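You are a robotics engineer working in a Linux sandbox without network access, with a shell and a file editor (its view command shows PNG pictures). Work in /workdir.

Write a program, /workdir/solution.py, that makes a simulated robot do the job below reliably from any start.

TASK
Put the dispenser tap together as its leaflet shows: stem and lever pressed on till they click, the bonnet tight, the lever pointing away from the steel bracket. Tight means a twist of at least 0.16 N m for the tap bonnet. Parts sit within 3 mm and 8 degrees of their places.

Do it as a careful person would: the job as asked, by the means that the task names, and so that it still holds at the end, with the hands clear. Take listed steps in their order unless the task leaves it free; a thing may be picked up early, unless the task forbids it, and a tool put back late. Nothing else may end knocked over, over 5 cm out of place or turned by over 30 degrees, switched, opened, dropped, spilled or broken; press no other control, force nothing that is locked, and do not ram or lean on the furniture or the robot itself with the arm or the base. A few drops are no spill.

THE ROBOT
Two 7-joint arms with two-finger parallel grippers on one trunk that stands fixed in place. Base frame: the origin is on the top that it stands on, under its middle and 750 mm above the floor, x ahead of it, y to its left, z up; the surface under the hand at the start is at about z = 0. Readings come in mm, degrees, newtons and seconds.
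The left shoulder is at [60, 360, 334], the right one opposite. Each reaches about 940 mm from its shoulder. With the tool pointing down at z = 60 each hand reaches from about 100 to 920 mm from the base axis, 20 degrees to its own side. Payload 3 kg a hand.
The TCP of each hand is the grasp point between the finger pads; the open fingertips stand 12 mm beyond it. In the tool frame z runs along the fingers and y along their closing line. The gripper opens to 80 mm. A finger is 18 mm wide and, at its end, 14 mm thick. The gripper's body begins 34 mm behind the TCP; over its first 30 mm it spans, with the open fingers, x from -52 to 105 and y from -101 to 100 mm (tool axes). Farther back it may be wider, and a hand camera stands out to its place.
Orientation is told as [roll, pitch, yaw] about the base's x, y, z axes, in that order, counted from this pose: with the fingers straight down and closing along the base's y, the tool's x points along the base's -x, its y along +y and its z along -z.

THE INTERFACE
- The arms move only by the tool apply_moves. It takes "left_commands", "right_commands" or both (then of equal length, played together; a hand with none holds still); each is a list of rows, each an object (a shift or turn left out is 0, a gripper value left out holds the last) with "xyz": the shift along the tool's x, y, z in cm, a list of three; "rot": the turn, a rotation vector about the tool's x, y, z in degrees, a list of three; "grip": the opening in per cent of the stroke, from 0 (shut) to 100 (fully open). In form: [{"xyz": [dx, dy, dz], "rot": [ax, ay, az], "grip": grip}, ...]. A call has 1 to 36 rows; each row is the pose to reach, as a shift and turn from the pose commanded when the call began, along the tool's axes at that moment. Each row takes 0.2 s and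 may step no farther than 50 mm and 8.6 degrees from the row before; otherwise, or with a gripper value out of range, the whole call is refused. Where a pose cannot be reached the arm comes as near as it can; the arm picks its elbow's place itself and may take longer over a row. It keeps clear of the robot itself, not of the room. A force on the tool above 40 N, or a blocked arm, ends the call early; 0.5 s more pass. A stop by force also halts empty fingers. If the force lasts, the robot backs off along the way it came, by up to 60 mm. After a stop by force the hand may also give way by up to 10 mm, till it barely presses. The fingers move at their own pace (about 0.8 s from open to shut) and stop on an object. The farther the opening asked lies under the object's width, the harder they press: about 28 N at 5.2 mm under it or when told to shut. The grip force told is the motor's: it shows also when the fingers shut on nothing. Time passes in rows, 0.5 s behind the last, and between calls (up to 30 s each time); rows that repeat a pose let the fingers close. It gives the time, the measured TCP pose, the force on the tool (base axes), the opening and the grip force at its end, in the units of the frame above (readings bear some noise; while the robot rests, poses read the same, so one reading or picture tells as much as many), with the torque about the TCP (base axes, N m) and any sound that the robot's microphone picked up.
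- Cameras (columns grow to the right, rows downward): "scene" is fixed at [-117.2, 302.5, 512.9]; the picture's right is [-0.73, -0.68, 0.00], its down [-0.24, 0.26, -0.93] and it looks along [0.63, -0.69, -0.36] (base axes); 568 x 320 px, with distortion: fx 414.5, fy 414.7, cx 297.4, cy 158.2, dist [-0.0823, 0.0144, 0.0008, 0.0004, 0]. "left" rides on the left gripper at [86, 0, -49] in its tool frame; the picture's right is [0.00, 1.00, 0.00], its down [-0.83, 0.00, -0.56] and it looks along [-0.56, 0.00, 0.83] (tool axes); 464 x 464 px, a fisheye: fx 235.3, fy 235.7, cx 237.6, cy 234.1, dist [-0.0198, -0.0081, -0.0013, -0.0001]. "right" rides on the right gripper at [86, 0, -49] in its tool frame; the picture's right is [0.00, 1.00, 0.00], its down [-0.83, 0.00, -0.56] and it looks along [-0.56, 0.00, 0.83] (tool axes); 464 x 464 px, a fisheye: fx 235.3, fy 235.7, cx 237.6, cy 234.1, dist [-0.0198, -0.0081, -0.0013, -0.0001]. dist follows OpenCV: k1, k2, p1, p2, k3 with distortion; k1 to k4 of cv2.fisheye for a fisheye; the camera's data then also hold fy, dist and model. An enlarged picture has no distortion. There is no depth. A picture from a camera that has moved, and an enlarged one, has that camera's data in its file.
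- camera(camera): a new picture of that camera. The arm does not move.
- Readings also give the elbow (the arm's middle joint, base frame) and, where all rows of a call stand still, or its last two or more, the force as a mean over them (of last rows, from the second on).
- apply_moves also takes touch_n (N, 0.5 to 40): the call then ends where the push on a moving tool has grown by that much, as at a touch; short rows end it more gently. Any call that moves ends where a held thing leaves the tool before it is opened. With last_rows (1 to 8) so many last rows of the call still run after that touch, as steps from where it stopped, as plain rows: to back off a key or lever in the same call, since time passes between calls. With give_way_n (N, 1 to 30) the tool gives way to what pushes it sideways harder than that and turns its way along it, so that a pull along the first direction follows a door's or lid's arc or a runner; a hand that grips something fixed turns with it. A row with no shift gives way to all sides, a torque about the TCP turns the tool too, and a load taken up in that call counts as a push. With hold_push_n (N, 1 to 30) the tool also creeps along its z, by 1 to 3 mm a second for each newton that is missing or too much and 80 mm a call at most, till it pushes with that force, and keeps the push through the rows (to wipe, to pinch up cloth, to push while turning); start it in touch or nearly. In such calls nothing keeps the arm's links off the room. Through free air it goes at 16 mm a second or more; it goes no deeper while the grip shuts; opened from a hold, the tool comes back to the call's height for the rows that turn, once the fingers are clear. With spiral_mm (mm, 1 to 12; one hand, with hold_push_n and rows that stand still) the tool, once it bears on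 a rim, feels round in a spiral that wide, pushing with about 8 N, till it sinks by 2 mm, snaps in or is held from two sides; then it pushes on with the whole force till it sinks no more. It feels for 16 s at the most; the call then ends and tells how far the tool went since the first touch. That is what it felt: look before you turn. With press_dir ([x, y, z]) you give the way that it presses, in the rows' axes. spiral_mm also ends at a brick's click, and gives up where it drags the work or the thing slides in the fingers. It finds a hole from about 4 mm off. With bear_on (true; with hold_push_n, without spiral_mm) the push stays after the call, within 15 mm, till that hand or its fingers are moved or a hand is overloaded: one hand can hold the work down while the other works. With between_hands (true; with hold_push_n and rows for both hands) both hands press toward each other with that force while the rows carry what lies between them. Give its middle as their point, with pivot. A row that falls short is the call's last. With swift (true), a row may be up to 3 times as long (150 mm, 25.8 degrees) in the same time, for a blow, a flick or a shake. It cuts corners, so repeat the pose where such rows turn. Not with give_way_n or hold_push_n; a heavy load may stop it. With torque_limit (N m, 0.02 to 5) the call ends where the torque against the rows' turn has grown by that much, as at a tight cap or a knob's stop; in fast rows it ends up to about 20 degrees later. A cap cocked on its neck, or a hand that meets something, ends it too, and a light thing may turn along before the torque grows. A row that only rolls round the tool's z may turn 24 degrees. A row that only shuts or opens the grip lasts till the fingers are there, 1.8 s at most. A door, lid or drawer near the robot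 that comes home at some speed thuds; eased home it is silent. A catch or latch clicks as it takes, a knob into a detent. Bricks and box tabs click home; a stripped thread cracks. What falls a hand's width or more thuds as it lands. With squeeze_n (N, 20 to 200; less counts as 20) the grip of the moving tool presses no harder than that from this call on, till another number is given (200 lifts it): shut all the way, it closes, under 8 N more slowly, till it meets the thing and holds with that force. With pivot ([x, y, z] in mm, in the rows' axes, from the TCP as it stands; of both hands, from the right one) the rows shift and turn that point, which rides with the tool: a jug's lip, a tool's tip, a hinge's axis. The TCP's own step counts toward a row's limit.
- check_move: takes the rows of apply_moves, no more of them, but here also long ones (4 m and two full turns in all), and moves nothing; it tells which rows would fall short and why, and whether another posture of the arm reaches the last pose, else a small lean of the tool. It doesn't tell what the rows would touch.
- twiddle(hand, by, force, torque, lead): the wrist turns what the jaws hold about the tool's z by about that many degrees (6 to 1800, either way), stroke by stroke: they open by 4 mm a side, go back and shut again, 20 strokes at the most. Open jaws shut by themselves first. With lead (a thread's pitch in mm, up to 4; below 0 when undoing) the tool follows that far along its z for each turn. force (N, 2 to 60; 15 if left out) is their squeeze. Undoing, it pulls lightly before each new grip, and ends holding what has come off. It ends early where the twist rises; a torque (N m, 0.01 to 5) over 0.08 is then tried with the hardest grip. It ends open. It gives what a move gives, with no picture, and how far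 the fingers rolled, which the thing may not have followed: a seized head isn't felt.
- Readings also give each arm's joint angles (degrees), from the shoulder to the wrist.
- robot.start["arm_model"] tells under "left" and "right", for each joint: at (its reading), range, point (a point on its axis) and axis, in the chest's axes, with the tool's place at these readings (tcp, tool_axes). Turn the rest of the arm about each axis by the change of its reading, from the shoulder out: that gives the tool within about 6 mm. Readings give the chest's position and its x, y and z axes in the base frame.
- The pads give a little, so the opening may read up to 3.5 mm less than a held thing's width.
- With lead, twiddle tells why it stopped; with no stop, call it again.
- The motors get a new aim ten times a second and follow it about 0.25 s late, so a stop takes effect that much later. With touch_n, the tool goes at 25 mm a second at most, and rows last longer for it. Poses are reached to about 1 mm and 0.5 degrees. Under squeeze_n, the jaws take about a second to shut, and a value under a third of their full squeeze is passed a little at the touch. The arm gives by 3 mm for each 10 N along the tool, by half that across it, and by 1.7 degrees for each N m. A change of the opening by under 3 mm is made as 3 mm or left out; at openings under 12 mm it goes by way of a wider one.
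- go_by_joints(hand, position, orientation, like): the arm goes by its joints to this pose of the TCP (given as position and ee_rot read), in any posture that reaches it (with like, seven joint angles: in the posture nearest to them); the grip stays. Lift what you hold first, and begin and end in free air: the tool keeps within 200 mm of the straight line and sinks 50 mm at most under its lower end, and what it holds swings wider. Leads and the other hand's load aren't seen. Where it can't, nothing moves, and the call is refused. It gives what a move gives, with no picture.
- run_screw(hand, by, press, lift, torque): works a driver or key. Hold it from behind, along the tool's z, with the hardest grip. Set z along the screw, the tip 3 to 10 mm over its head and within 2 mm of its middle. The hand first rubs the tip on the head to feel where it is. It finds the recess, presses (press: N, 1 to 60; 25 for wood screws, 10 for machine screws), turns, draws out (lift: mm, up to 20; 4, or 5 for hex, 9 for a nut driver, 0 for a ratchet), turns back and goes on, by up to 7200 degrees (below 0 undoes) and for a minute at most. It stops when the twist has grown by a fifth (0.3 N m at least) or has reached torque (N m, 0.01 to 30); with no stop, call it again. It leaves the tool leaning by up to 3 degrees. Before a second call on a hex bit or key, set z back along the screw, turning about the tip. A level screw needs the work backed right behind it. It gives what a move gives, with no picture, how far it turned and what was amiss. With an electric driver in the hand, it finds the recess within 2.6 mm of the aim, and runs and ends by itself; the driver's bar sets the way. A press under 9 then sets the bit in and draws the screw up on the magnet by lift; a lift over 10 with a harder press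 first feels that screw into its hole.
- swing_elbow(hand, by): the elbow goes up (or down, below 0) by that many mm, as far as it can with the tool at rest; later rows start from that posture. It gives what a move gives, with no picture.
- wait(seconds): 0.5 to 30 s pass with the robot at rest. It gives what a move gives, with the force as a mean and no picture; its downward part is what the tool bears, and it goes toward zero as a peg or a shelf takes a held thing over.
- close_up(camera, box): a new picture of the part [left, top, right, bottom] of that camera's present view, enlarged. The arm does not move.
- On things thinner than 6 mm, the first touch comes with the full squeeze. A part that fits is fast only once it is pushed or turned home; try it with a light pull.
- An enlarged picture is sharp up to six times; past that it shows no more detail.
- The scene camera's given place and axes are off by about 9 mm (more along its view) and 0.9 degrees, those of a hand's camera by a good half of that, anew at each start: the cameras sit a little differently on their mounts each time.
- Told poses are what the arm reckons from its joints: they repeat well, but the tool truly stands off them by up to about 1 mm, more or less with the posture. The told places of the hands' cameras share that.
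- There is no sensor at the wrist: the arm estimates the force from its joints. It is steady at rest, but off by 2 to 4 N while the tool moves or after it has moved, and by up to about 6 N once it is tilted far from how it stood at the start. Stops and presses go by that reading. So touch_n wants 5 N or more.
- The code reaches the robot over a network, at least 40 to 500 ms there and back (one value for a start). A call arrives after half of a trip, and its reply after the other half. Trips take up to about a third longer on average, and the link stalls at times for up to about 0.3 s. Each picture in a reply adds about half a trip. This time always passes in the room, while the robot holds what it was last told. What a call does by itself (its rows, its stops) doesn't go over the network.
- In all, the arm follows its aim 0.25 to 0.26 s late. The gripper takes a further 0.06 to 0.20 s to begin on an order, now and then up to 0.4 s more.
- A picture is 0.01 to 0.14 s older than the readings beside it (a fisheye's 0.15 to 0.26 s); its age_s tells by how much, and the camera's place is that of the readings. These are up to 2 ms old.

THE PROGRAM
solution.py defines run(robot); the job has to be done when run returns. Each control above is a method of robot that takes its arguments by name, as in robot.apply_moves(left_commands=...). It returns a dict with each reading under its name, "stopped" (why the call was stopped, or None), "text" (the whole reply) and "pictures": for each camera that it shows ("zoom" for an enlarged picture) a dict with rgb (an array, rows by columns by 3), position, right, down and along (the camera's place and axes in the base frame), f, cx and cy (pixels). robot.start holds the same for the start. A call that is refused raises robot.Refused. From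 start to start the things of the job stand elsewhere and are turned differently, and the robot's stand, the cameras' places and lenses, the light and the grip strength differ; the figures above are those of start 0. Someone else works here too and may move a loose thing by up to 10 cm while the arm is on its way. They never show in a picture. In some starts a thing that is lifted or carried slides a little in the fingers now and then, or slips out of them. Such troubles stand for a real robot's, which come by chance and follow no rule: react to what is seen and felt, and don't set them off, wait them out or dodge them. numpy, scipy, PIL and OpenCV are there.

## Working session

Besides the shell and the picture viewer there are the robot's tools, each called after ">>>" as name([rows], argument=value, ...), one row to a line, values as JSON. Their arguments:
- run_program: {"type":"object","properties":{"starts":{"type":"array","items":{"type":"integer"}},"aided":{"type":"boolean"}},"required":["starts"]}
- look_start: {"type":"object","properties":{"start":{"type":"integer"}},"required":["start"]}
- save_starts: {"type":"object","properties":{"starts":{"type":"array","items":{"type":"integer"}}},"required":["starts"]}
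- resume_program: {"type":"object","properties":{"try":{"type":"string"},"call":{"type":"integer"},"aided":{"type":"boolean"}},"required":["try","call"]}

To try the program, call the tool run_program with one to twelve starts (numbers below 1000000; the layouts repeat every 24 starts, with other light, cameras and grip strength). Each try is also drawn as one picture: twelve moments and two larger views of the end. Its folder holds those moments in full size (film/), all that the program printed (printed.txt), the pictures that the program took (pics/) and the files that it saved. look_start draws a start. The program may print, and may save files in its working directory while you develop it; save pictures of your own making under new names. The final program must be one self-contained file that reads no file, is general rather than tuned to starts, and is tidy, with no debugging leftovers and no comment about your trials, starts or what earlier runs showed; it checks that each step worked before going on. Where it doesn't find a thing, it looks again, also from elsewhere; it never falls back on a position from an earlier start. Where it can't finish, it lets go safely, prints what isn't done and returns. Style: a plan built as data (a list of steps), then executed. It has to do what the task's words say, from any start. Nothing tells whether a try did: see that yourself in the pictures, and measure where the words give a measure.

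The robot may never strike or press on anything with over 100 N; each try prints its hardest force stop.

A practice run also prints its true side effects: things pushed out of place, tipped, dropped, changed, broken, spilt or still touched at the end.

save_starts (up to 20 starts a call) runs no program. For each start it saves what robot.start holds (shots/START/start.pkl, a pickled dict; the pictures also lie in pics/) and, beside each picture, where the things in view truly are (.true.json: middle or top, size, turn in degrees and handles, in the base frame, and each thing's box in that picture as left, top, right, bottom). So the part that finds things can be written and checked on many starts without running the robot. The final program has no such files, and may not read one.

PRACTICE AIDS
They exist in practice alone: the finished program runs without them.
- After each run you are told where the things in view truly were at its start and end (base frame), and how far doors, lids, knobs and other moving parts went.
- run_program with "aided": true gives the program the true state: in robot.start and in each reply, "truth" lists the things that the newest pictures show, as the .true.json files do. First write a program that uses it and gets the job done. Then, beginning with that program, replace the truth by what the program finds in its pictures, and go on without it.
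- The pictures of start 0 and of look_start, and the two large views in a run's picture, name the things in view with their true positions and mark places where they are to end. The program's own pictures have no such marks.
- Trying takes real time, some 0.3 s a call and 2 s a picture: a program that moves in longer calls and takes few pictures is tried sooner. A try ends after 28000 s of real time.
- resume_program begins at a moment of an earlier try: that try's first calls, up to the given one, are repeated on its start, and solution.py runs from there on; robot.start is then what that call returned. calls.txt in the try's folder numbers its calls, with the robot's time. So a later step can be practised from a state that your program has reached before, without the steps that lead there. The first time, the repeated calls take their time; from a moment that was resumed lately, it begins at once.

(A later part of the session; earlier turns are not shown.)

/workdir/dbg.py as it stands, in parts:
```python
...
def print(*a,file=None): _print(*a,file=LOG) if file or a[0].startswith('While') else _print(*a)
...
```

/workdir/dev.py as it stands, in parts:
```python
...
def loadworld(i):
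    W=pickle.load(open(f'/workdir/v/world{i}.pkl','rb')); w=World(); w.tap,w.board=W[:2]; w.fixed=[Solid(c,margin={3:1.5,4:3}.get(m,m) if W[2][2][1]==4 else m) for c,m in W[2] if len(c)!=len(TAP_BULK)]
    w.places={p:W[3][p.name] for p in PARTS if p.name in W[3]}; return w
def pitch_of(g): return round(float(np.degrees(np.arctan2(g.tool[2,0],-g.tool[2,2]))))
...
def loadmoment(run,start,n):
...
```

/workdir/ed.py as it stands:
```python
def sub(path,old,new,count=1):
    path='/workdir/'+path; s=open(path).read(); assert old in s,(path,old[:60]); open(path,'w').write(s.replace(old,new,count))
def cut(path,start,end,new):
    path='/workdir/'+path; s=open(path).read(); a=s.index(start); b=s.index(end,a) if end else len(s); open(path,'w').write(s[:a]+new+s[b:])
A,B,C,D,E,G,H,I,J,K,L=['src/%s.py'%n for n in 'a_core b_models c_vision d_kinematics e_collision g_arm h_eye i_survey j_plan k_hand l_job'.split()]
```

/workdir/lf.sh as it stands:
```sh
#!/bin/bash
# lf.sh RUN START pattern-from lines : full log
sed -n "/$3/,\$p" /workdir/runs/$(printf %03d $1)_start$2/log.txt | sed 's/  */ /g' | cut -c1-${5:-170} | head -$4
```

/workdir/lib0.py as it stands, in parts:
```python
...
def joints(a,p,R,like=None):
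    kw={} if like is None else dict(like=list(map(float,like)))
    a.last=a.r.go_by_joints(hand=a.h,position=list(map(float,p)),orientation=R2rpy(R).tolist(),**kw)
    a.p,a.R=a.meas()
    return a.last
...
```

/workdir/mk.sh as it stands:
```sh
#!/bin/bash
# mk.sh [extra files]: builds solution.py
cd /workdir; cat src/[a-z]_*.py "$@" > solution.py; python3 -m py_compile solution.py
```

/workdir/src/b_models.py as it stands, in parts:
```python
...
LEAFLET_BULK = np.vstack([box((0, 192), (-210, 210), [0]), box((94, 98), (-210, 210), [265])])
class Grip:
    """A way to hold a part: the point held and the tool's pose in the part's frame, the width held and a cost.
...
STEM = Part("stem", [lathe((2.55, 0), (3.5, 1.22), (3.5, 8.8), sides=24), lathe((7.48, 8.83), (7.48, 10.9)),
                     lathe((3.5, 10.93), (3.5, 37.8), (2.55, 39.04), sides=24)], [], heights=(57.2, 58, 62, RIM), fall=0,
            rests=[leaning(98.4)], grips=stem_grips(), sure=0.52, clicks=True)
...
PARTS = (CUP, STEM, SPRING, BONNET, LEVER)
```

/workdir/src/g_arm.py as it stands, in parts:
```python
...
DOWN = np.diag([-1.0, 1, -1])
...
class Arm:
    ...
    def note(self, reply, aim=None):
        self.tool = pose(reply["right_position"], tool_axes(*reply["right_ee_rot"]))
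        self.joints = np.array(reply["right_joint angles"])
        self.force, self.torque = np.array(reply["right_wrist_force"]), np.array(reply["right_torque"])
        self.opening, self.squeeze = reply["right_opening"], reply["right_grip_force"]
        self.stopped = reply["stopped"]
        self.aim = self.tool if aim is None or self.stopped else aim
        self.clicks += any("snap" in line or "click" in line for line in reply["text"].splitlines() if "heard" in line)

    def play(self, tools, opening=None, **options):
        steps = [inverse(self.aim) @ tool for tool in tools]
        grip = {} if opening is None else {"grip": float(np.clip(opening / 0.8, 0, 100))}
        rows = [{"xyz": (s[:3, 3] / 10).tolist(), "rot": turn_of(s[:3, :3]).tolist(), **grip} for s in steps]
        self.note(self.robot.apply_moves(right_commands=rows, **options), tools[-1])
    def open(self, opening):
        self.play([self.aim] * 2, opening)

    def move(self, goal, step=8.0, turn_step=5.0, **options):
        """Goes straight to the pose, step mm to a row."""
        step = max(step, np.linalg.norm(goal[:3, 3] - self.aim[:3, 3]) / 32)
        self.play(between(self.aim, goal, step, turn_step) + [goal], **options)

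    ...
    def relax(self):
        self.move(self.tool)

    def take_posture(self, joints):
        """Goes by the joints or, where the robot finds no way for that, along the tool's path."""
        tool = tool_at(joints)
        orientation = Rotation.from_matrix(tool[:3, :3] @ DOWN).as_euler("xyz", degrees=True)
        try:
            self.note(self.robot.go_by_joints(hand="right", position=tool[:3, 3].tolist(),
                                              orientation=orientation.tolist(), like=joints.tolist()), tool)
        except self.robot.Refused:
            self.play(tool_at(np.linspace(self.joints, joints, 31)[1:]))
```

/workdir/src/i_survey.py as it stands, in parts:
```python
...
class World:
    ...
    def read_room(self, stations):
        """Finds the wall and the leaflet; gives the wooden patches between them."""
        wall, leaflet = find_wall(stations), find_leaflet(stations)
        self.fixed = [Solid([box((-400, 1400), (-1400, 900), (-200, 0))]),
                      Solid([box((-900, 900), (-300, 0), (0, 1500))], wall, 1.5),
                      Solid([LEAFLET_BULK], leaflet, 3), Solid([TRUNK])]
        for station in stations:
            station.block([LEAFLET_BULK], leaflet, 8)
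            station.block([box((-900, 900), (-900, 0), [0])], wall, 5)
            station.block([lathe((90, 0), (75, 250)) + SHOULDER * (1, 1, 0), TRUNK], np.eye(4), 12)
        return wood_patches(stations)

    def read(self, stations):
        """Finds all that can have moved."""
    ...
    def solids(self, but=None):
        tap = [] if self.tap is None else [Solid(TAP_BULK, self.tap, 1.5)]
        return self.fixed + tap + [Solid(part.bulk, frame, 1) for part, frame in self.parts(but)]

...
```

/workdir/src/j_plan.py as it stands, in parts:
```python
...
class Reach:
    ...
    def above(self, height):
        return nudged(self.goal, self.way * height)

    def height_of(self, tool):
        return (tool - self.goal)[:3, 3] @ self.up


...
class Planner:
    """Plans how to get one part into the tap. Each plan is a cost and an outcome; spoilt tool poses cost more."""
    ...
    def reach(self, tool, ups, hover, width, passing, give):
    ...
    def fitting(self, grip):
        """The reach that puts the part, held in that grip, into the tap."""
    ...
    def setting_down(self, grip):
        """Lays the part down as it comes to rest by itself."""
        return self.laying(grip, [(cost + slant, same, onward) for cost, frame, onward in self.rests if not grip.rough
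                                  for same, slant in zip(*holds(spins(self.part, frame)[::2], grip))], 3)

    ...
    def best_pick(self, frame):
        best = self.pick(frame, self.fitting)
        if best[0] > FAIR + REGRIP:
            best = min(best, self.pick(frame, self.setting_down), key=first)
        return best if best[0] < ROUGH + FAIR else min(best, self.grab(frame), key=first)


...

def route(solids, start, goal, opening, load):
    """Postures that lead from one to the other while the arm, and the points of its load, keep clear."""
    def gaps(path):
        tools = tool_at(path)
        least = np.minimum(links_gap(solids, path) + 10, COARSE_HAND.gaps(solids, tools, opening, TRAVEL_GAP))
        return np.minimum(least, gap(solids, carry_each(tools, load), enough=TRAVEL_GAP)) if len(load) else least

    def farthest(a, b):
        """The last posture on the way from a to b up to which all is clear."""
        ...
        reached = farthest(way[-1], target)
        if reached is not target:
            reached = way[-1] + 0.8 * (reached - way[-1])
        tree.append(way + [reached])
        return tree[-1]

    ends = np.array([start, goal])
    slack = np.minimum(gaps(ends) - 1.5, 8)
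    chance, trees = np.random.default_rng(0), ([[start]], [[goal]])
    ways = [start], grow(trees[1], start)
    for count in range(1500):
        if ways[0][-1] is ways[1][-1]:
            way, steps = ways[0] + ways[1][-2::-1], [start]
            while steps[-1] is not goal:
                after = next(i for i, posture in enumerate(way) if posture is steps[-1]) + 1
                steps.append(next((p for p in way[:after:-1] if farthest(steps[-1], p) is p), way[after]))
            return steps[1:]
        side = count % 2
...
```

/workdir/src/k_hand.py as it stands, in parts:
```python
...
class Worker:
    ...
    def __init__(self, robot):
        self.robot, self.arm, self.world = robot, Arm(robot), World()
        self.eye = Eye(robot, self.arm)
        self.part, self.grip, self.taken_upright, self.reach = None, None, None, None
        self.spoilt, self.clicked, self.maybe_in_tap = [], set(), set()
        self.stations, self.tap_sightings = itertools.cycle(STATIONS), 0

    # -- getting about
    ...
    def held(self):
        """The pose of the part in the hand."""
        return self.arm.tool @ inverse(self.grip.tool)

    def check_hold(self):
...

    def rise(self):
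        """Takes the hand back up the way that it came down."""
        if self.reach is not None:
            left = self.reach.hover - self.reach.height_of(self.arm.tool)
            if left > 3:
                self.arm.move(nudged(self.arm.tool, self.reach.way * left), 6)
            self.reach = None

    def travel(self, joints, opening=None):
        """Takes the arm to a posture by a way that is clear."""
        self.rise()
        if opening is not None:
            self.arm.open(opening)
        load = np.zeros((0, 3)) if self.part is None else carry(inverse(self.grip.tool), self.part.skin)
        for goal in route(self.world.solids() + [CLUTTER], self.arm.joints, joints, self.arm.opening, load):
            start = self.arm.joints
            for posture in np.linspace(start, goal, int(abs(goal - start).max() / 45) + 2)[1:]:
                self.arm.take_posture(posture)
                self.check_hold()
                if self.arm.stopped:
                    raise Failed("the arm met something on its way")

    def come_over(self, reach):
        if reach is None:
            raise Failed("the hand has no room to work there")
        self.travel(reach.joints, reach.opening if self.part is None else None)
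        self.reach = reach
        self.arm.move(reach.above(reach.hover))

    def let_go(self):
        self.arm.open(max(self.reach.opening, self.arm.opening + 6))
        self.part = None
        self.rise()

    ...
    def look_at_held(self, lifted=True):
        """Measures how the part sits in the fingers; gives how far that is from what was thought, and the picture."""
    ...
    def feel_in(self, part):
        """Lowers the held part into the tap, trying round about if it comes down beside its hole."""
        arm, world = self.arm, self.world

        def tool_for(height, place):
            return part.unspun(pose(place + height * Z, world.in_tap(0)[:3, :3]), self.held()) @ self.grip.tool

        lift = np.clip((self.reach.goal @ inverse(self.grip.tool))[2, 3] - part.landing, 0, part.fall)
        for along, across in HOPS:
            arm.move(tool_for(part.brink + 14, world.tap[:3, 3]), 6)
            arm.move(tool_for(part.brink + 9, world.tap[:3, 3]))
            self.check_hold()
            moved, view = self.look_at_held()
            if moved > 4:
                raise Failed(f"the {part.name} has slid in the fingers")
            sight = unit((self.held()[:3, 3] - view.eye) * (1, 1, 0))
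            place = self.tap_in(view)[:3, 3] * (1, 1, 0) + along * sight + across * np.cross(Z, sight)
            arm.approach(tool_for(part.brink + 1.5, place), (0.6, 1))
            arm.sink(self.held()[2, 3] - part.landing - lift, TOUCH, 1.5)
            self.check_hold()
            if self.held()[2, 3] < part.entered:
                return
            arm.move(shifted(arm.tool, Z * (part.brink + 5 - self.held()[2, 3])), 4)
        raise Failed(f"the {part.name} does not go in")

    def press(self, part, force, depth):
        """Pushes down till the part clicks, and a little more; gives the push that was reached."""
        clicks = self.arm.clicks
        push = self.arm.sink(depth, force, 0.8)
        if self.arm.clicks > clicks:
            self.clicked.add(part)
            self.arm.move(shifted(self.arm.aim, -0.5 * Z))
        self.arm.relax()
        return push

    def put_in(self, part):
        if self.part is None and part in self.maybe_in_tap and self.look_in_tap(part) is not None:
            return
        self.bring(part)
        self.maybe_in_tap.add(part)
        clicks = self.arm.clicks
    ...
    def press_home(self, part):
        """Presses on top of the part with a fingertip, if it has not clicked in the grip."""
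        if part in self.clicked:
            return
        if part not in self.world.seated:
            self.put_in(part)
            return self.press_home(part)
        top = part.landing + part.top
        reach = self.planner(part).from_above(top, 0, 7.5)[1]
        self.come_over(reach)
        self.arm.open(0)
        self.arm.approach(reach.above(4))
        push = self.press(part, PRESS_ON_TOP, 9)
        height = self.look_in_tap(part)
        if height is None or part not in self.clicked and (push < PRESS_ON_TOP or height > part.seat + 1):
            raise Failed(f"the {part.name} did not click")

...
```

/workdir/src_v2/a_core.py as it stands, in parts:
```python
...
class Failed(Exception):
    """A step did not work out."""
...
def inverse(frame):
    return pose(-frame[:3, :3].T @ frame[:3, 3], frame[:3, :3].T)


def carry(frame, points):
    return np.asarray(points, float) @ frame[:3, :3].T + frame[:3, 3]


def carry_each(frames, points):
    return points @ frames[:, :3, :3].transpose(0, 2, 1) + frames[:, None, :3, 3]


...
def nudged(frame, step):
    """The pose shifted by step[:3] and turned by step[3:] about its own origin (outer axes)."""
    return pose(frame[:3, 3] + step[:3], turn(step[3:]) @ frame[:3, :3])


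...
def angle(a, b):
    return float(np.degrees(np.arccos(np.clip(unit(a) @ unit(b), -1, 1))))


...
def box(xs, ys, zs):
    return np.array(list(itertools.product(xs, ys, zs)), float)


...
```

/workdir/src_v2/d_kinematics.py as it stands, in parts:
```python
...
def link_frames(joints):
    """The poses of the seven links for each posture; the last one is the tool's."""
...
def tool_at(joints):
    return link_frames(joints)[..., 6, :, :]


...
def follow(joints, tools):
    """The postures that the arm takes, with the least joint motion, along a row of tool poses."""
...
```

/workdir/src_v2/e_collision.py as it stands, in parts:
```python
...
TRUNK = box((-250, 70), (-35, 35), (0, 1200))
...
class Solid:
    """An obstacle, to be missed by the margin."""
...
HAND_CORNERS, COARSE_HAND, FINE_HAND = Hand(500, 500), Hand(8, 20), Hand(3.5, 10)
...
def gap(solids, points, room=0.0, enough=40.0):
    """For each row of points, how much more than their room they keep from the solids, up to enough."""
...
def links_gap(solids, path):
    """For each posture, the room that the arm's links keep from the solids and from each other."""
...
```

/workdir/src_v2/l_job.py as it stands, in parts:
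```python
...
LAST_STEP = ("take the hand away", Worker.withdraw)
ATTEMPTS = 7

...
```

```bash
cd /workdir && cat > t11.py <<'E'
from dev import *
import time
w,v,o=loadmoment(25,3,21); f=o['frames'][0]; name,guess,point,gt,width,lifted=o['extra']
q=follow(np.array([-45,21,19,149,45,82,13.]),[v.tool])[0]
g=Grip(point,inverse(f)@v.tool,width); P=Planner(w,STEM,q,[])
c,r=P.fitting(g); print(c,r and r.joints)
if r is None or c>=22:
    c2,r2=P.setting_down(g); print('down',c2,r2 and r2.joints); r=r2 if r is None or c2<c else r
S=w.solids()+[CLUTTER]; load=carry(inverse(g.tool),STEM.skin)
for qq in (q,r.joints):
    T=tool_at(qq[None]); print(qq,T[0,:3,3],'links',[round(links_gap([s],qq[None])[0]) for s in S],'hand',[round(COARSE_HAND.gaps([s],T,5.7,18)[0]) for s in S],'load',gap(S,carry_each(T,load)))
t=time.time()
try: print(route(S,q,r.joints,5.7,load))
except Failed as e: print(e)
print(time.time()-t)
E
OMP_NUM_THREADS=1 python3 t11.py
```

```text
16.8031485461403 [ -32.57   81.43   58.89  164.49 -124.76  168.35   -6.55]
[-45.16  20.91  18.87 148.5   44.72  82.11  12.78] [ 340.5 -323.7  120. ] links [40, 13, 40, 40, 40, 40, 40, 40, 40, 40, 40, 40] hand [18, 18, 18, 18, 18, 18, 18, 18, 18, 18, 18, 18] load [12.21]
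[ -32.57   81.43   58.89  164.49 -124.76  168.35   -6.55] [ 330.34 -307.09  123.84] links [1, 1, 1, 1, 1, 1, 1, 1, 1, 1, 1, 1] hand [18, 18, 18, 18, 0, 18, 18, 18, 18, 18, 18, 18] load [18.48]
there is no clear way for the arm
17.222389459609985
```

```bash
cd /workdir && for f in runs/02[3-5]_start*/log.txt; do n=$(grep -c "out of reach" $f); [ $n -gt 0 ] && echo $f $n && grep "out of reach" $f | head -4 | sed 's/  */ /g' | cut -c1-260; done; echo; cat runs/02[3-5]_start*/log.txt | grep "^#" | sed 's/.* op [0-9.]* [0-9]* //; s/dev [0-9]*//; s/[0-9.-]\+/N/g; s/head pan, tilt: \[N, N\]//; s/^ *//' | cut -c1-120 | sort | uniq -c | sort -rn | head -30
```

```text
runs/025_start3/log.txt 7
#52 t68 ap 30 [ 529.8 -437.3 177.4] F [ 2. 3. -2.1] -0.11 op 16.2 6 right hand out of reach, approached as far as the arm can: row 18 (row 18: joint 6, 7 at its end (1 is at the shoulder); short by 8.0 mm and 3.0 degrees) / head pan, tilt: [-48.9, 51.2]
#292 t436 ap 34 tou=7 [ 534. -446.1 160.9] F [0.1 1.1 0.2] 0.37 op 16.2 6 right hand out of reach, approached as far as the arm can: row 31 (row 31: joint 2, 5 at its end (1 is at the shoulder); short by 3.0 mm and 3.0 degrees) / head pan, tilt: [-48.9, 51.2]
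#353 t515 ap 34 [ 578. -466.1 262.6] F [ 0.9 1.1 -0.6] 0.44 op 16.2 6 right hand out of reach, approached as far as the arm can: row 23 (row 23: joint 2, 5 at its end (1 is at the shoulder); short by 8.0 mm and 3.0 degrees) / head pan, tilt: [-48.9, 51.2]
#354 t517 ap 3 [ 578.6 -467.3 260.2] F [2.2 2.1 0. ] 0.31 op 16.2 6 right hand out of reach, approached as far as the arm can: row 2 (row 2: joint 2, 5 at its end (1 is at the shoulder); short by 5.0 mm and 4.0 degrees) / head pan, tilt: [-48.9, 51.2]

   4024 
     23 STOP stopped in row N : the torque grew by the amount asked; the commanded  
     14 heard: snap
     11 STOP stopped in row N : the held thing left the tool; the commanded pose is 
      7 right hand out of reach, approached as far as the arm can: row N (row N: joint N, N at its end (N is at the shoulder); s
      7 STOP stopped in row N : the force on the tool changed by as much as was ask 
      5 STOP stopped : the force on the tool passed its limit at N N (the readings 
      4 STOP stopped in row N : the force on the tool passed its limit at N N (the 
      1 heard: pop
      1 STOP stopped in row N : the torque grew by the amount asked; the commanded 
      1 STOP stopped in row N : the held thing left the tool; the commanded pose i heard: thud
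      1 STOP stopped in row N : the arm was blocked; the commanded pose is now the the right wrist leant on something, up to N N
      1 STOP stopped : the held thing left the tool; the commanded pose is now the  
      1 / heard: snap
```

```bash
cd /workdir && for f in runs/02[4-5]_start*/log.txt; do grep -B1 -A1 -E "left the tool|passed its limit at .*\(the  *$|was blocked|heard: pop|in row.*passed its limit" $f | sed "s/^/${f:5:10} /; s/  */ /g; s/head pan.*//; s/stopped in row//; s/the commanded.*//" | cut -c1-175; done | grep -v "^025_start3 #\([5-9][0-9]\|[1-3][0-9][0-9]\|4[0-2][0-9]\) " | head -70
```

```text
024_start0 #46 t54 ap 3 tou=7 [ 283.9 -538.3 22.1] F [-3.1 0. -1.3] 0.16 op 29.8 0 
024_start0 #47 t56 ap 2 [ 283.9 -538.3 21.9] [24,28,-38,155,143,5,103] F [-3.2 0. -1.4] 0.17 op 13.0 28 STOP  2 : the held thing left the tool; 
024_start0 #48 t57 ap 2 [ 283.8 -538.3 21.9] F [-3.3 0. -1.3] 0.16 op 30.0 0 
024_start0 --
024_start0 #103 t127 ap 3 tou=7 [ 284.9 -535.7 21.1] F [-2.4 1.6 -2.7] 0.24 op 29.8 0 
024_start0 #104 t128 ap 2 [ 285. -535.7 21.2] [38,42,-62,153,-122,-7,32] F [-3. 1.5 1. ] 0.24 op 13.4 21 STOP  2 : the held thing left the tool; 
024_start0 #105 t129 ap 2 [ 285. -535.7 21.2] F [-3. 1.5 0.9] 0.23 op 29.4 0 
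024_start0 --
024_start0 #160 t194 ap 3 tou=7 [ 287.3 -538.3 21.2] F [0.2 0.3 2.9] 0.06 op 30.2 0 
024_start0 #161 t195 ap 2 [ 287.3 -538.2 21.1] [59,54,-60,156,57,41,-81] F [-0.1 0.4 2.5] 0.11 op 13.2 24 STOP  2 : the held thing left the tool; 
024_start0 #162 t196 ap 2 [ 287.3 -538.2 21. ] F [-0.1 0.4 2.5] 0.1 op 30.0 0 
024_start0 --
024_start0 #219 t266 ap 3 tou=7 [ 283. -538.6 21.3] F [-2.7 -0.2 -0.6] 0.22 op 30.2 0 
024_start0 #220 t268 ap 2 [ 283. -538.5 21.1] [14,23,-35,157,147,11,61] F [-1.2 0.9 1.7] 0.06 op 13.0 25 STOP  2 : the held thing left the tool; 
024_start0 #221 t269 ap 2 [ 283. -538.5 21.1] F [-1.2 0.9 1.8] 0.06 op 30.0 0 
024_start0 --
024_start0 #276 t342 ap 3 tou=7 [ 285.1 -539.7 21.9] F [-1.4 0.6 -1.4] 0.2 op 29.6 0 
024_start0 #277 t343 ap 2 [ 285. -539.7 21.8] [14,28,-25,152,127,-5,-30] F [-1.6 0.5 -1.7] 0.17 op 13.2 21 STOP  2 : the held thing left the tool; 
024_start0 #278 t344 ap 2 [ 285. -539.7 21.7] F [-1.7 0.4 -1.6] 0.17 op 30.4 0 
024_start0 --
024_start0 #334 t418 ap 3 tou=7 [ 285.1 -539.2 21.3] F [-1.6 -0.3 -1. ] 0.12 op 29.8 0 
024_start0 #335 t419 ap 2 [ 285.1 -539.2 21.2] [4,24,-22,153,134,0,-75] F [-1.9 -1. -0.7] 0.12 op 13.0 25 STOP  2 : the held thing left the tool; 
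024_start0 #336 t420 ap 2 [ 285.2 -539.2 21.2] F [-1.8 -1.1 -0.6] 0.12 op 30.0 0 
024_start0 --
024_start0 #392 t497 ap 3 tou=7 [ 287.3 -538.8 21.7] F [-0.7 0.8 1. ] 0.16 op 30.0 0 
024_start0 #393 t498 ap 2 [ 287. -538.7 21.5] [65,63,-65,159,86,51,76] F [-0.8 0.6 0. ] 0.12 op 12.8 28 STOP  2 : the held thing left the tool; 
024_start0 #394 t499 ap 2 [ 287. -538.7 21.5] F [-0.8 0.5 0. ] 0.11 op 29.8 0 
024_start2 #120 t180 go [ 415.6 -497.5 81.4] [44,28,-71,151,83,60,-50] F [-0.3 -1.6 0.2] 0.15 op 5.8 28 dev 1 
024_start2 #121 t182 go [ 409.5 -392.1 129.9] [36,-3,-57,160,67,48,-36] F [0.4 0.3 0.9] 0.12 op 0.0 22 dev 3 STOP stopped : the held thing left the tool; 
024_start2 FAILED the stem is not in the fingers
024_start4 #179 t250 ap 3 tou=7 [ 437.7 -320. 15.1] F [-1. 2.3 3.5] 0.04 op 37.0 0 
024_start4 #180 t252 ap 2 [ 437.3 -320.4 15. ] [49,26,-35,150,116,27,39] F [-2.8 -0.3 1.5] 0.14 op 12.6 37 STOP  2 : the force on the tool passed its limit at 40 N (the 
024_start4 o20 held stem mid [ 446.3 -310.8 6.1] tilt 98.0 az 45 yaw 46.4 sup 0.25 point [ 0.6 -0.4 8.4] moved [ 0.1 -0.2 0.1] [ 0.1 0.1 -0.2] TRUE [445.0, -308.0, 6.0] tilt 9
024_start5 #156 t201 ap 3 tou=7 [ 334.3 -212.4 85.4] F [ 0.4 -0.6 1.3] 0.05 op 23.6 0 
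024_start5 #157 t202 ap 2 [ 336. -212.2 85.8] F [6.8 1.7 0.1] 0.0 op 6.5 29 heard: pop
024_start5 #158 t204 ap 2 [ 336.3 -212.2 85.8] F [ 1.1 1.4 -0.7] 0.01 op 24.3 0 heard: snap
025_start0 #46 t49 ap 3 tou=7 [ 284.5 -537.6 23.1] F [-1.2 1.2 -0.3] 0.11 op 29.8 0 
025_start0 #47 t50 ap 2 [ 284.4 -537.6 23.1] [23,28,-36,154,144,4,101] F [-1.6 -0.3 0.7] 0.11 op 13.2 24 STOP  2 : the held thing left the tool; 
025_start0 o2 held seal cup mid [ 284.8 -539. 10.1] tilt 0.3 az 108 yaw 104.9 sup 0.38 point [-0.2 -0.1 6.2] moved [-0.1 -0.1 -0.1] [-0.1 0.4 -0. ] TRUE [285.0, -540.0, 10.0] 
025_start0 --
025_start0 LET_GO call 93
025_start0 #94 t111 ap 2 [ 408. -535.2 14.3] [-51,24,16,156,-20,-1,-48] F [-1.3 -0.1 -0.1] 0.08 op 16.8 0 STOP  1 : the force on the tool passed its limit at 40 N (the 
025_start0 #95 t113 ap 9 [ 407.6 -535.1 57.6] F [-1.2 0.1 -2.4] 0.07 op 16.8 0 
025_start0 --
025_start0 o32 held lever mid [ 255.4 -455.1 20.4] tilt 21.1 az 58 yaw 54.5 sup 0.81 point [ 1.2 0.1 13.7] moved [ 0.2 0.1 -0.2] [-0.9 0.8 -1.1] TRUE [256.0, -455.0, 20.0] til
025_start0 #350 t450 ap 8 [ 247.6 -466. 64.2] [-14,12,4,159,147,-14,-32] F [-0.9 0.8 -1.7] 0.09 op 0.0 22 STOP  5 : the held thing left the tool; 
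025_start0 While trying to put the lever on the stem, pointing away from the bracket: the lever is not in the fingers
025_start3 SUNK push 4.7 held at [ 697. -497.4 249.8]
025_start3 --
025_start3 #453 t658 ap 3 tou=7 [ 466. -466. 16.6] F [-0.8 0.5 2.8] 0.17 op 31.2 0 
025_start3 #454 t660 ap 2 [ 466.4 -465.8 16.6] [38,34,-39,143,108,19,-98] F [-0.8 0.6 2.9] 0.12 op 13.2 26 STOP  2 : the held thing left the tool; 
025_start3 o14 held seal cup mid [ 474.8 -467. 10.1] tilt 90.2 az 179 yaw 179.0 sup 0.59 point [ 0.3 -1.1 6.7] moved [-0.1 -1. -0.1] [-0. -0.3 -0.1] TRUE [474.0, -466.0, 10.0]
025_start4 #87 t103 ap 2 tou=7 [ 438.4 -304.8 15.5] F [-5.1 -2.2 4.6] 0.13 op 47.0 1 
025_start4 #88 t104 ap 2 [ 438.2 -304.2 15.6] [-8,22,12,150,133,27,6] F [-2. -0.6 3.3] 0.22 op 13.3 37 STOP  1 : the force on the tool passed its limit at 40 N (the 
025_start4 #89 t105 ap 2 [ 438.1 -304.2 15.6] F [-1.9 -0.1 0.9] 0.14 op 47.4 0 
025_start5 o2 held seal cup mid [ 221.4 -234.9 9.9] tilt 0.5 az 97 yaw -30.0 sup 0.59 point [ 0.1 -0.8 7.5] moved [ 0.1 -0.8 0.1] [ 0.1 -0.3 0. ] TRUE [221.0, -235.0, 10.0] ti
025_start5 #50 t55 ap 9 [ 223.6 -235.2 28.3] [-17,30,50,156,139,-16,-78] F [0.7 2.8 2.9] 0.19 op 16.3 5 STOP  1 : the held thing left the tool; 
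025_start5 #51 t57 go [ 283.8 -217. 69.1] [-35,27,66,152,142,-18,-47] F [ 1.1 2.5 -0.6] 0.0 op 16.3 5 dev 2 
025_start5 --
025_start5 #173 t197 ap 2 [ 338.3 -213.9 86.3] F [ 1.1 0.3 -0.9] 0.01 op 12.9 29 
025_start5 #174 t198 ap 2 [ 338.6 -214. 85.5] [-53,-23,94,164,54,31,-25] F [ 0. 1.9 -0.1] 0.08 op 12.9 28 STOP  2 : the force on the tool passed its limit at 40 N (the 
025_start5 SUNK push -2.2 held at [ 338.1 -214.4 71.2]
025_start7 REFUSED go_by_joints it found no way there; nothing moved [-39.3 -14.8 76.1 127.4 95.8 2.9 -51.2]
025_start7 #94 t136 ap 30 [ 554.4 -210.8 247.9] [-49,-4,77,141,100,-1,-52] F [-0.8 0.7 -1.5] 0.19 op 0.0 22 STOP  17 : the held thing left the tool; 
025_start7 While trying to put the stem into the seal cup: the stem is not in the fingers
```

```bash
cd /workdir && python3 - <<'E'
from ed import *
sub(G,'''        self.aim = self.tool if aim is None or self.stopped else aim
        self.clicks += any("snap" in line or "click" in line for line in reply["text"].splitlines() if "heard" in line)
''','''        self.clicks += any("snap" in line or "click" in line for line in reply["text"].splitlines() if "heard" in line)
        short = "out of reach" in reply["text"]
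        self.aim = self.tool if aim is None or self.stopped or short else aim
        if short:
            raise Failed("the arm cannot get there")
''')
cut(G,'    def take_posture(self, joints):',None,'') if False else None
s=open(G).read(); s=s[:s.index('    def take_posture')]+'''    def take_posture(self, joints, halvings=3):
        """Goes by the joints, in shorter legs where the robot finds no way."""
        tool = tool_at(joints)
        orientation = Rotation.from_matrix(tool[:3, :3] @ DOWN).as_euler("xyz", degrees=True)
        try:
            self.note(self.robot.go_by_joints(hand="right", position=tool[:3, 3].tolist(),
                                              orientation=orientation.tolist(), like=joints.tolist()), tool)
        except self.robot.Refused:
            if not halvings:
                raise
            for leg in ((self.joints + joints) / 2, joints):
                self.take_posture(leg, halvings - 1)
        if self.stopped:
            raise Failed("the arm was stopped on its way")
        if abs(link_frames(self.joints) - link_frames(joints))[:, :3, 3].max() > 90:
            raise Failed("the arm took another posture than it should")
'''
open(G,'w').write(s)
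sub(I,'''                      Solid([LEAFLET_BULK], leaflet, 3), Solid([TRUNK])]
''','''                      Solid([LEAFLET_BULK], leaflet, 3), Solid([TRUNK]),
                      Solid([box((carry(leaflet, LEAFLET_BULK)[:, 0].max(), 1400), (-1400, 900), (0, 1500))])]
''')
sub(I,'"""Finds the wall and the leaflet; gives the wooden patches between them."""','"""Finds the wall and the leaflet, behind which all counts as wall too; gives the wooden patches before them."""')
sub(J,'def route(solids, start, goal, opening, load):','def route(solids, start, goal, opening, load, chance):')
sub(J,'''    chance, trees = np.random.default_rng(0), ([[start]], [[goal]])
''','''    trees = [[start]], [[goal]]
''')
cut(K,'    def rise(self):','    def let_go','''    def rise(self):
        """Takes the hand back up the way that it came down."""
        reach, self.reach = self.reach, None
        for _ in range(0 if reach is None else 3):
            left = reach.hover - reach.height_of(self.arm.tool)
            if left > 4:
                self.arm.move(nudged(self.arm.tool, reach.way * left), 6)

    def travel(self, joints, opening=None):
        """Takes the arm to a posture by a way that is clear."""
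        self.rise()
        self.check_hold()
        if opening is not None:
            self.arm.open(opening)
        load = np.zeros((0, 3)) if self.part is None else carry(inverse(self.grip.tool), self.part.skin)
        for goal in route(self.world.solids() + [CLUTTER], self.arm.joints, joints, self.arm.opening, load, self.chance):
            start = self.arm.joints
            for posture in np.linspace(start, goal, int(abs(goal - start).max() / 45) + 2)[1:]:
                self.arm.take_posture(posture)
        self.check_hold()

    def come_over(self, reach):
        """Brings the hand to where the reach begins; a reach that it cannot get to stays spoilt."""
        if reach is None:
            raise Failed("the hand has no room to work there")
        self.spoilt.append(reach.goal)
        self.travel(reach.joints, reach.opening if self.part is None else None)
        self.arm.move(reach.above(reach.hover))
        self.reach = reach
        self.spoilt.pop()

''')
sub(K,'''        self.stations, self.tap_sightings = itertools.cycle(STATIONS), 0
''','''        self.stations, self.tap_sightings, self.chance = itertools.cycle(STATIONS), 0, np.random.default_rng(0)
''')
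E
grep -n "def cut" -A8 ed.py; ./lf.sh 25 5 "^#160 " 22 170
```

```text
3:def cut(path,start,end,new):
4-    path='/workdir/'+path; s=open(path).read(); a=s.index(start); b=s.index(end,a) if end else len(s); open(path,'w').write(s[:a]+new+s[b:])
5-A,B,C,D,E,G,H,I,J,K,L=['src/%s.py'%n for n in 'a_core b_models c_vision d_kinematics e_collision g_arm h_eye i_survey j_plan k_hand l_job'.split()]
#160 t184 ap 2 [ 338.4 -213.8 105. ] F [1.7 0.5 0.4] 0.17 op 12.9 29 
#161 t185 ap 2 [ 338.5 -214.1 104.4] F [0.2 1.5 0. ] 0.15 op 12.9 29 
#162 t186 ap 2 [ 338.7 -214.1 102.3] F [0.7 0.3 0. ] 0.09 op 12.9 29 
#163 t187 ap 2 [ 338.6 -213.9 101.3] F [2. 0.6 1.5] 0.12 op 12.9 29 
#164 t188 ap 2 [ 338.8 -213.9 99.4] F [0.1 0.8 2.3] 0.05 op 12.9 29 
#165 t189 ap 2 [ 338.8 -213.8 98.5] F [ 1. -0.7 3.6] 0.01 op 12.9 29 
#166 t190 ap 2 [ 338.9 -213.8 96.3] F [-0.1 0.7 4.5] 0.03 op 12.9 29 
#167 t191 ap 2 [ 338.7 -214. 95.6] F [0.4 0.3 3.2] -0.01 op 12.9 29 
#168 t192 ap 2 [ 338.5 -213.7 93.7] F [0.3 0.4 1.3] -0.09 op 12.9 29 
#169 t193 ap 2 [ 338.6 -213.9 91.9] F [1. 0.2 1.6] -0.17 op 12.9 29 
#170 t194 ap 2 [ 338.7 -213.7 90.6] F [0.3 0.3 0.2] -0.1 op 12.9 29 
#171 t195 ap 2 [ 338.5 -214. 89.1] F [-0.2 1. 1. ] -0.05 op 12.9 29 
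#172 t196 ap 2 [ 338.4 -214. 87.4] F [ 0.8 -0.5 0.5] 0.03 op 12.9 29 
#173 t197 ap 2 [ 338.3 -213.9 86.3] F [ 1.1 0.3 -0.9] 0.01 op 12.9 29 
#174 t198 ap 2 [ 338.6 -214. 85.5] [-53,-23,94,164,54,31,-25] F [ 0. 1.9 -0.1] 0.08 op 12.9 28 STOP stopped in row 2 : the force on the tool passed its limit at 40 N (the
SUNK push -2.2 held at [ 338.1 -214.4 71.2]
#175 t199 ap 2 [ 338.6 -214. 85.5] F [ 0. 1.8 -0.2] 0.06 op 12.9 29 
LET_GO call 175
#176 t200 ap 2 [ 338.6 -214. 85.5] F [-0.1 2. -0.1] 0.08 op 23.9 0 
#177 t203 ap 9 [ 338. -214.5 130.7] F [-0.3 2.4 -0.3] -0.09 op 23.9 0 
#178 t204 ap 2 [ 338. -214.5 130.7] F [-0.2 2.5 -0.4] -0.09 op 59.7 0 
#179 t205 go [ 334.8 -215.8 132.7] [-41,-31,77,160,40,51,-31] F [1.7 0. 0.7] 0.0 op 59.7 0 dev 3 
```

```bash
cd /workdir && python3 - <<'E'
from ed import *
sub(K,'''        lift = np.clip((self.reach.goal @ inverse(self.grip.tool))[2, 3] - part.landing, 0, part.fall)
''','''        lift = (self.reach.goal @ inverse(self.grip.tool))[2, 3] - part.landing
        lift = min(lift + 1.5, part.fall) if lift > 0.5 else 0
''')
sub(K,'''        else:
            self.arm.relax()
        self.let_go()
''','''        else:
            self.arm.relax()
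        if part.clicks and part not in self.clicked:
            self.look_at_held()
            if self.held()[2, 3] > part.landing + 3 or angle(self.held()[:3, 2], Z) > 7:
                raise Failed(f"the {part.name} does not go down into its place")
        self.let_go()
''')
sub(L,'ATTEMPTS = 7','ATTEMPTS = 10')
sub(K,'''        if part not in self.world.seated:
            self.put_in(part)
            return self.press_home(part)
''','''        if part not in self.world.seated:
            self.put_in(part)
            return self.press_home(part)
''')
E
sed -i 's/route(\(.*\),load)/route(\1,load,np.random.default_rng(0))/' t5.py; cat t5.py | head -40
```

```text
from dev import *
import time
for a in sys.argv[1:]:
    i=int(a.split(':')[0]); only=[int(k) for k in a.split(':')[1:]]
    w=loadworld(i); near=np.array([0,-20,0,140,0,40,0.]); o=[]
    for n,p in enumerate(PARTS):
        t=time.time(); s=''
        for k in range(4 if not only or n in only else 0):
            P=Planner(w,p,near,[]); c,r=P.best_pick(w.places[p])
            if r is None: s+='NONE'; break
            same,g,re=r; near=re.joints; s+='%.0f%s p%d l%d w%d/%d '%(c,'R'*g.rough,pitch_of(g),angle(re.goal[:3,2],-Z),g.width,re.opening)
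            a=P.fitting(g); b=P.setting_down(g) if a[0]>FAIR+REGRIP else NOTHING
            if min(a[0],b[0])==np.inf: b=P.putting_back(g,re.goal[2,:3])
            if min(a[0],b[0])==np.inf: s+='STUCK'; break
            nxt=a[1] if a[0]<=b[0] else b[1]
            try: route(P.solids+[CLUTTER],re.joints,nxt.joints,g.width,carry(inverse(g.tool),p.skin))
            except Failed: s+='ROUTE '
            near=nxt.joints
            if a[0]<=b[0]: break
            w.places[p]=settled(p,b[1].goal@inverse(g.tool)); s+='> '
        if s: o.append('%s %s%ds'%(p.name[:3],s,time.time()-t))
        w.places.pop(p); w.seated[p]=p.seat
    print(i,' | '.join(o),flush=True)
```

```bash
cd /workdir && sed -i 's/carry(inverse(g.tool),p.skin))/carry(inverse(g.tool),p.skin),np.random.default_rng(0))/' t5.py && python3 - <<'E'
s=open('dev.py').read()
s=s.replace("    w.places={p:W[3][p.name] for p in PARTS if p.name in W[3]}; return w","    w.fixed.append(Solid([box((w.fixed[2].high[0],1400),(-1400,900),(0,1500))]))\n    w.places={p:W[3][p.name] for p in PARTS if p.name in W[3]}; return w")
open('dev.py','w').write(s)
E
(OMP_NUM_THREADS=1 python3 t5.py 0 2 4 6 8 10 12 14 16 18 20 22 > v/a.txt 2>&1 & OMP_NUM_THREADS=1 python3 t5.py 1 3 5 7 9 11 13 15 17 19 21 23 > v/b.txt 2>&1; wait); sort -n v/a.txt v/b.txt | sed 's/ w[0-9]*\/[0-9]*//g'
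```

```text
0 sea 8 p15 l14 7s | ste 30 p-105 l6 > 7 p80 l18 11s | spr 6 p5 l4 1s | bon 5 p0 l0 0s | lev 10 p25 l5 2s
1 sea 8 p5 l5 5s | ste 32 p-90 l8 > 6 p80 l18 10s | spr 5 p15 l14 1s | bon 5 p5 l4 1s | lev 7 p20 l2 0s
2 sea 11 p-15 l14 1s | ste 33 p115 l16 > 4 p85 l13 9s | spr 8 p10 l9 9s | bon 12 p35 l35 11s | lev 12 p45 l23 1s
3 sea 9 p30 l30 3s | ste 12 p90 l8 2s | spr 7 p10 l9 2s | bon 6 p5 l4 0s | lev 20 p-10 l6 0s
4 sea 6 p15 l14 1s | ste 45 p135 l36 > 11 p85 l13 17s | spr 6 p15 l15 3s | bon 10 p-15 l15 3s | lev 22 p30 l9 4s
5 sea 8 p15 l15 6s | ste 6 p85 l13 0s | spr 4 p15 l14 2s | bon 9 p30 l29 2s | lev 13 p5 l17 0s
6 sea 6 p5 l5 2s | ste 7 p90 l8 1s | spr 6 p5 l4 2s | bon 6 p5 l5 2s | lev 7 p30 l8 0s
7 sea 6 p15 l15 1s | ste 41R p-120 l12 > 13 p90 l8 32s | spr 7 p5 l4 4s | bon 10 p30 l30 2s | lev 13 p15 l6 1s
8 sea 9 p30 l29 4s | ste 10 p75 l23 2s | spr 6 p-5 l4 0s | bon 6 p15 l14 1s | lev 7 p30 l8 0s
9 sea 6 p0 l0 1s | ste 25 p-85 l13 > 6 p85 l13 3s | spr 6 p15 l14 4s | bon 7 p15 l14 3s | lev 9 p5 l50 0s
10 sea 10 p-15 l14 1s | ste 9 p85 l13 2s | spr 6 p15 l15 2s | bon 7 p15 l15 2s | lev 15 p15 l7 0s
11 sea 9 p15 l15 13s | ste 20 p-90 l8 > 7 p85 l13 3s | spr 10 p30 l29 0s | bon 8 p10 l10 1s | lev 7 p30 l7 0s
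12 sea 5 p15 l15 0s | ste 28 p-95 l3 > 8 p75 l23 5s | spr 6 p15 l14 2s | bon 7 p15 l19 0s | lev 46R p-1 l6 > 11 p35 l13 7s
13 sea 8 p15 l14 9s | ste 33 p115 l16 > 9 p85 l13 11s | spr 14 p-25 l24 1s | bon 53R p-27 l31 > 6 p15 l15 15s | lev 10 p30 l9 1s
14 sea 13 p-20 l20 1s | ste 11 p85 l13 3s | spr 7 p5 l5 5s | bon 7 p-15 l15 5s | lev 41R p22 l34 > 5 p15 l6 10s
15 sea 5 p15 l15 2s | ste 10 p90 l8 4s | spr 7 p15 l15 1s | bon 8 p-15 l14 0s | lev 16 p25 l46 5s
16 sea 7 p15 l14 4s | ste 6 p85 l13 0s | spr 6 p0 l0 1s | bon 7 p15 l15 4s | lev 3 p15 l6 0s
17 sea 6 p15 l15 1s | ste 6 p75 l23 0s | spr 6 p5 l5 0s | bon 5 p5 l5 1s | lev 13 p-10 l7 0s
18 sea 5 p15 l15 1s | ste 38R p120 l3 > 11 p85 l13 26s | spr 8 p5 l4 2s | bon 5 p5 l4 1s | lev 7 p-15 l12 0s
19 sea 10 p15 l14 8s | ste 31 p105 l6 > 7 p85 l13 13s | spr 8 p15 l15 8s | bon 6 p-10 l9 1s | lev 16 p0 l21 0s
20 sea 6 p0 l0 1s | ste 39R p95 l5 > 11 p75 l23 21s | spr 4 p15 l14 0s | bon 7 p15 l15 4s | lev 21 p-5 l26 0s
21 sea 8 p15 l15 7s | ste 26 p-90 l8 > 10 p80 l18 10s | spr 10 p5 l5 0s | bon 5 p5 l4 1s | lev 13 p30 l9 1s
22 sea 6 p5 l5 1s | ste 35R p-136 l0 > 10 p85 l13 45s | spr 13 p-30 l29 2s | bon 12 p-25 l24 5s | lev 14 p30 l9 2s
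23 sea 45R p-18 l19 > 7 p-15 l14 19s | ste 12 p85 l13 4s | spr 7 p5 l5 1s | bon 12 p-15 l15 0s | lev 11 p30 l9 1s
```

```bash
cd /workdir && python3 - <<'E'
from ed import *
sub(J,'return best if best[0] < ROUGH + FAIR else','return best if best[0] < ROUGH + 4 else')
E
./mk.sh dbg.py
```

```text
(no output)
```

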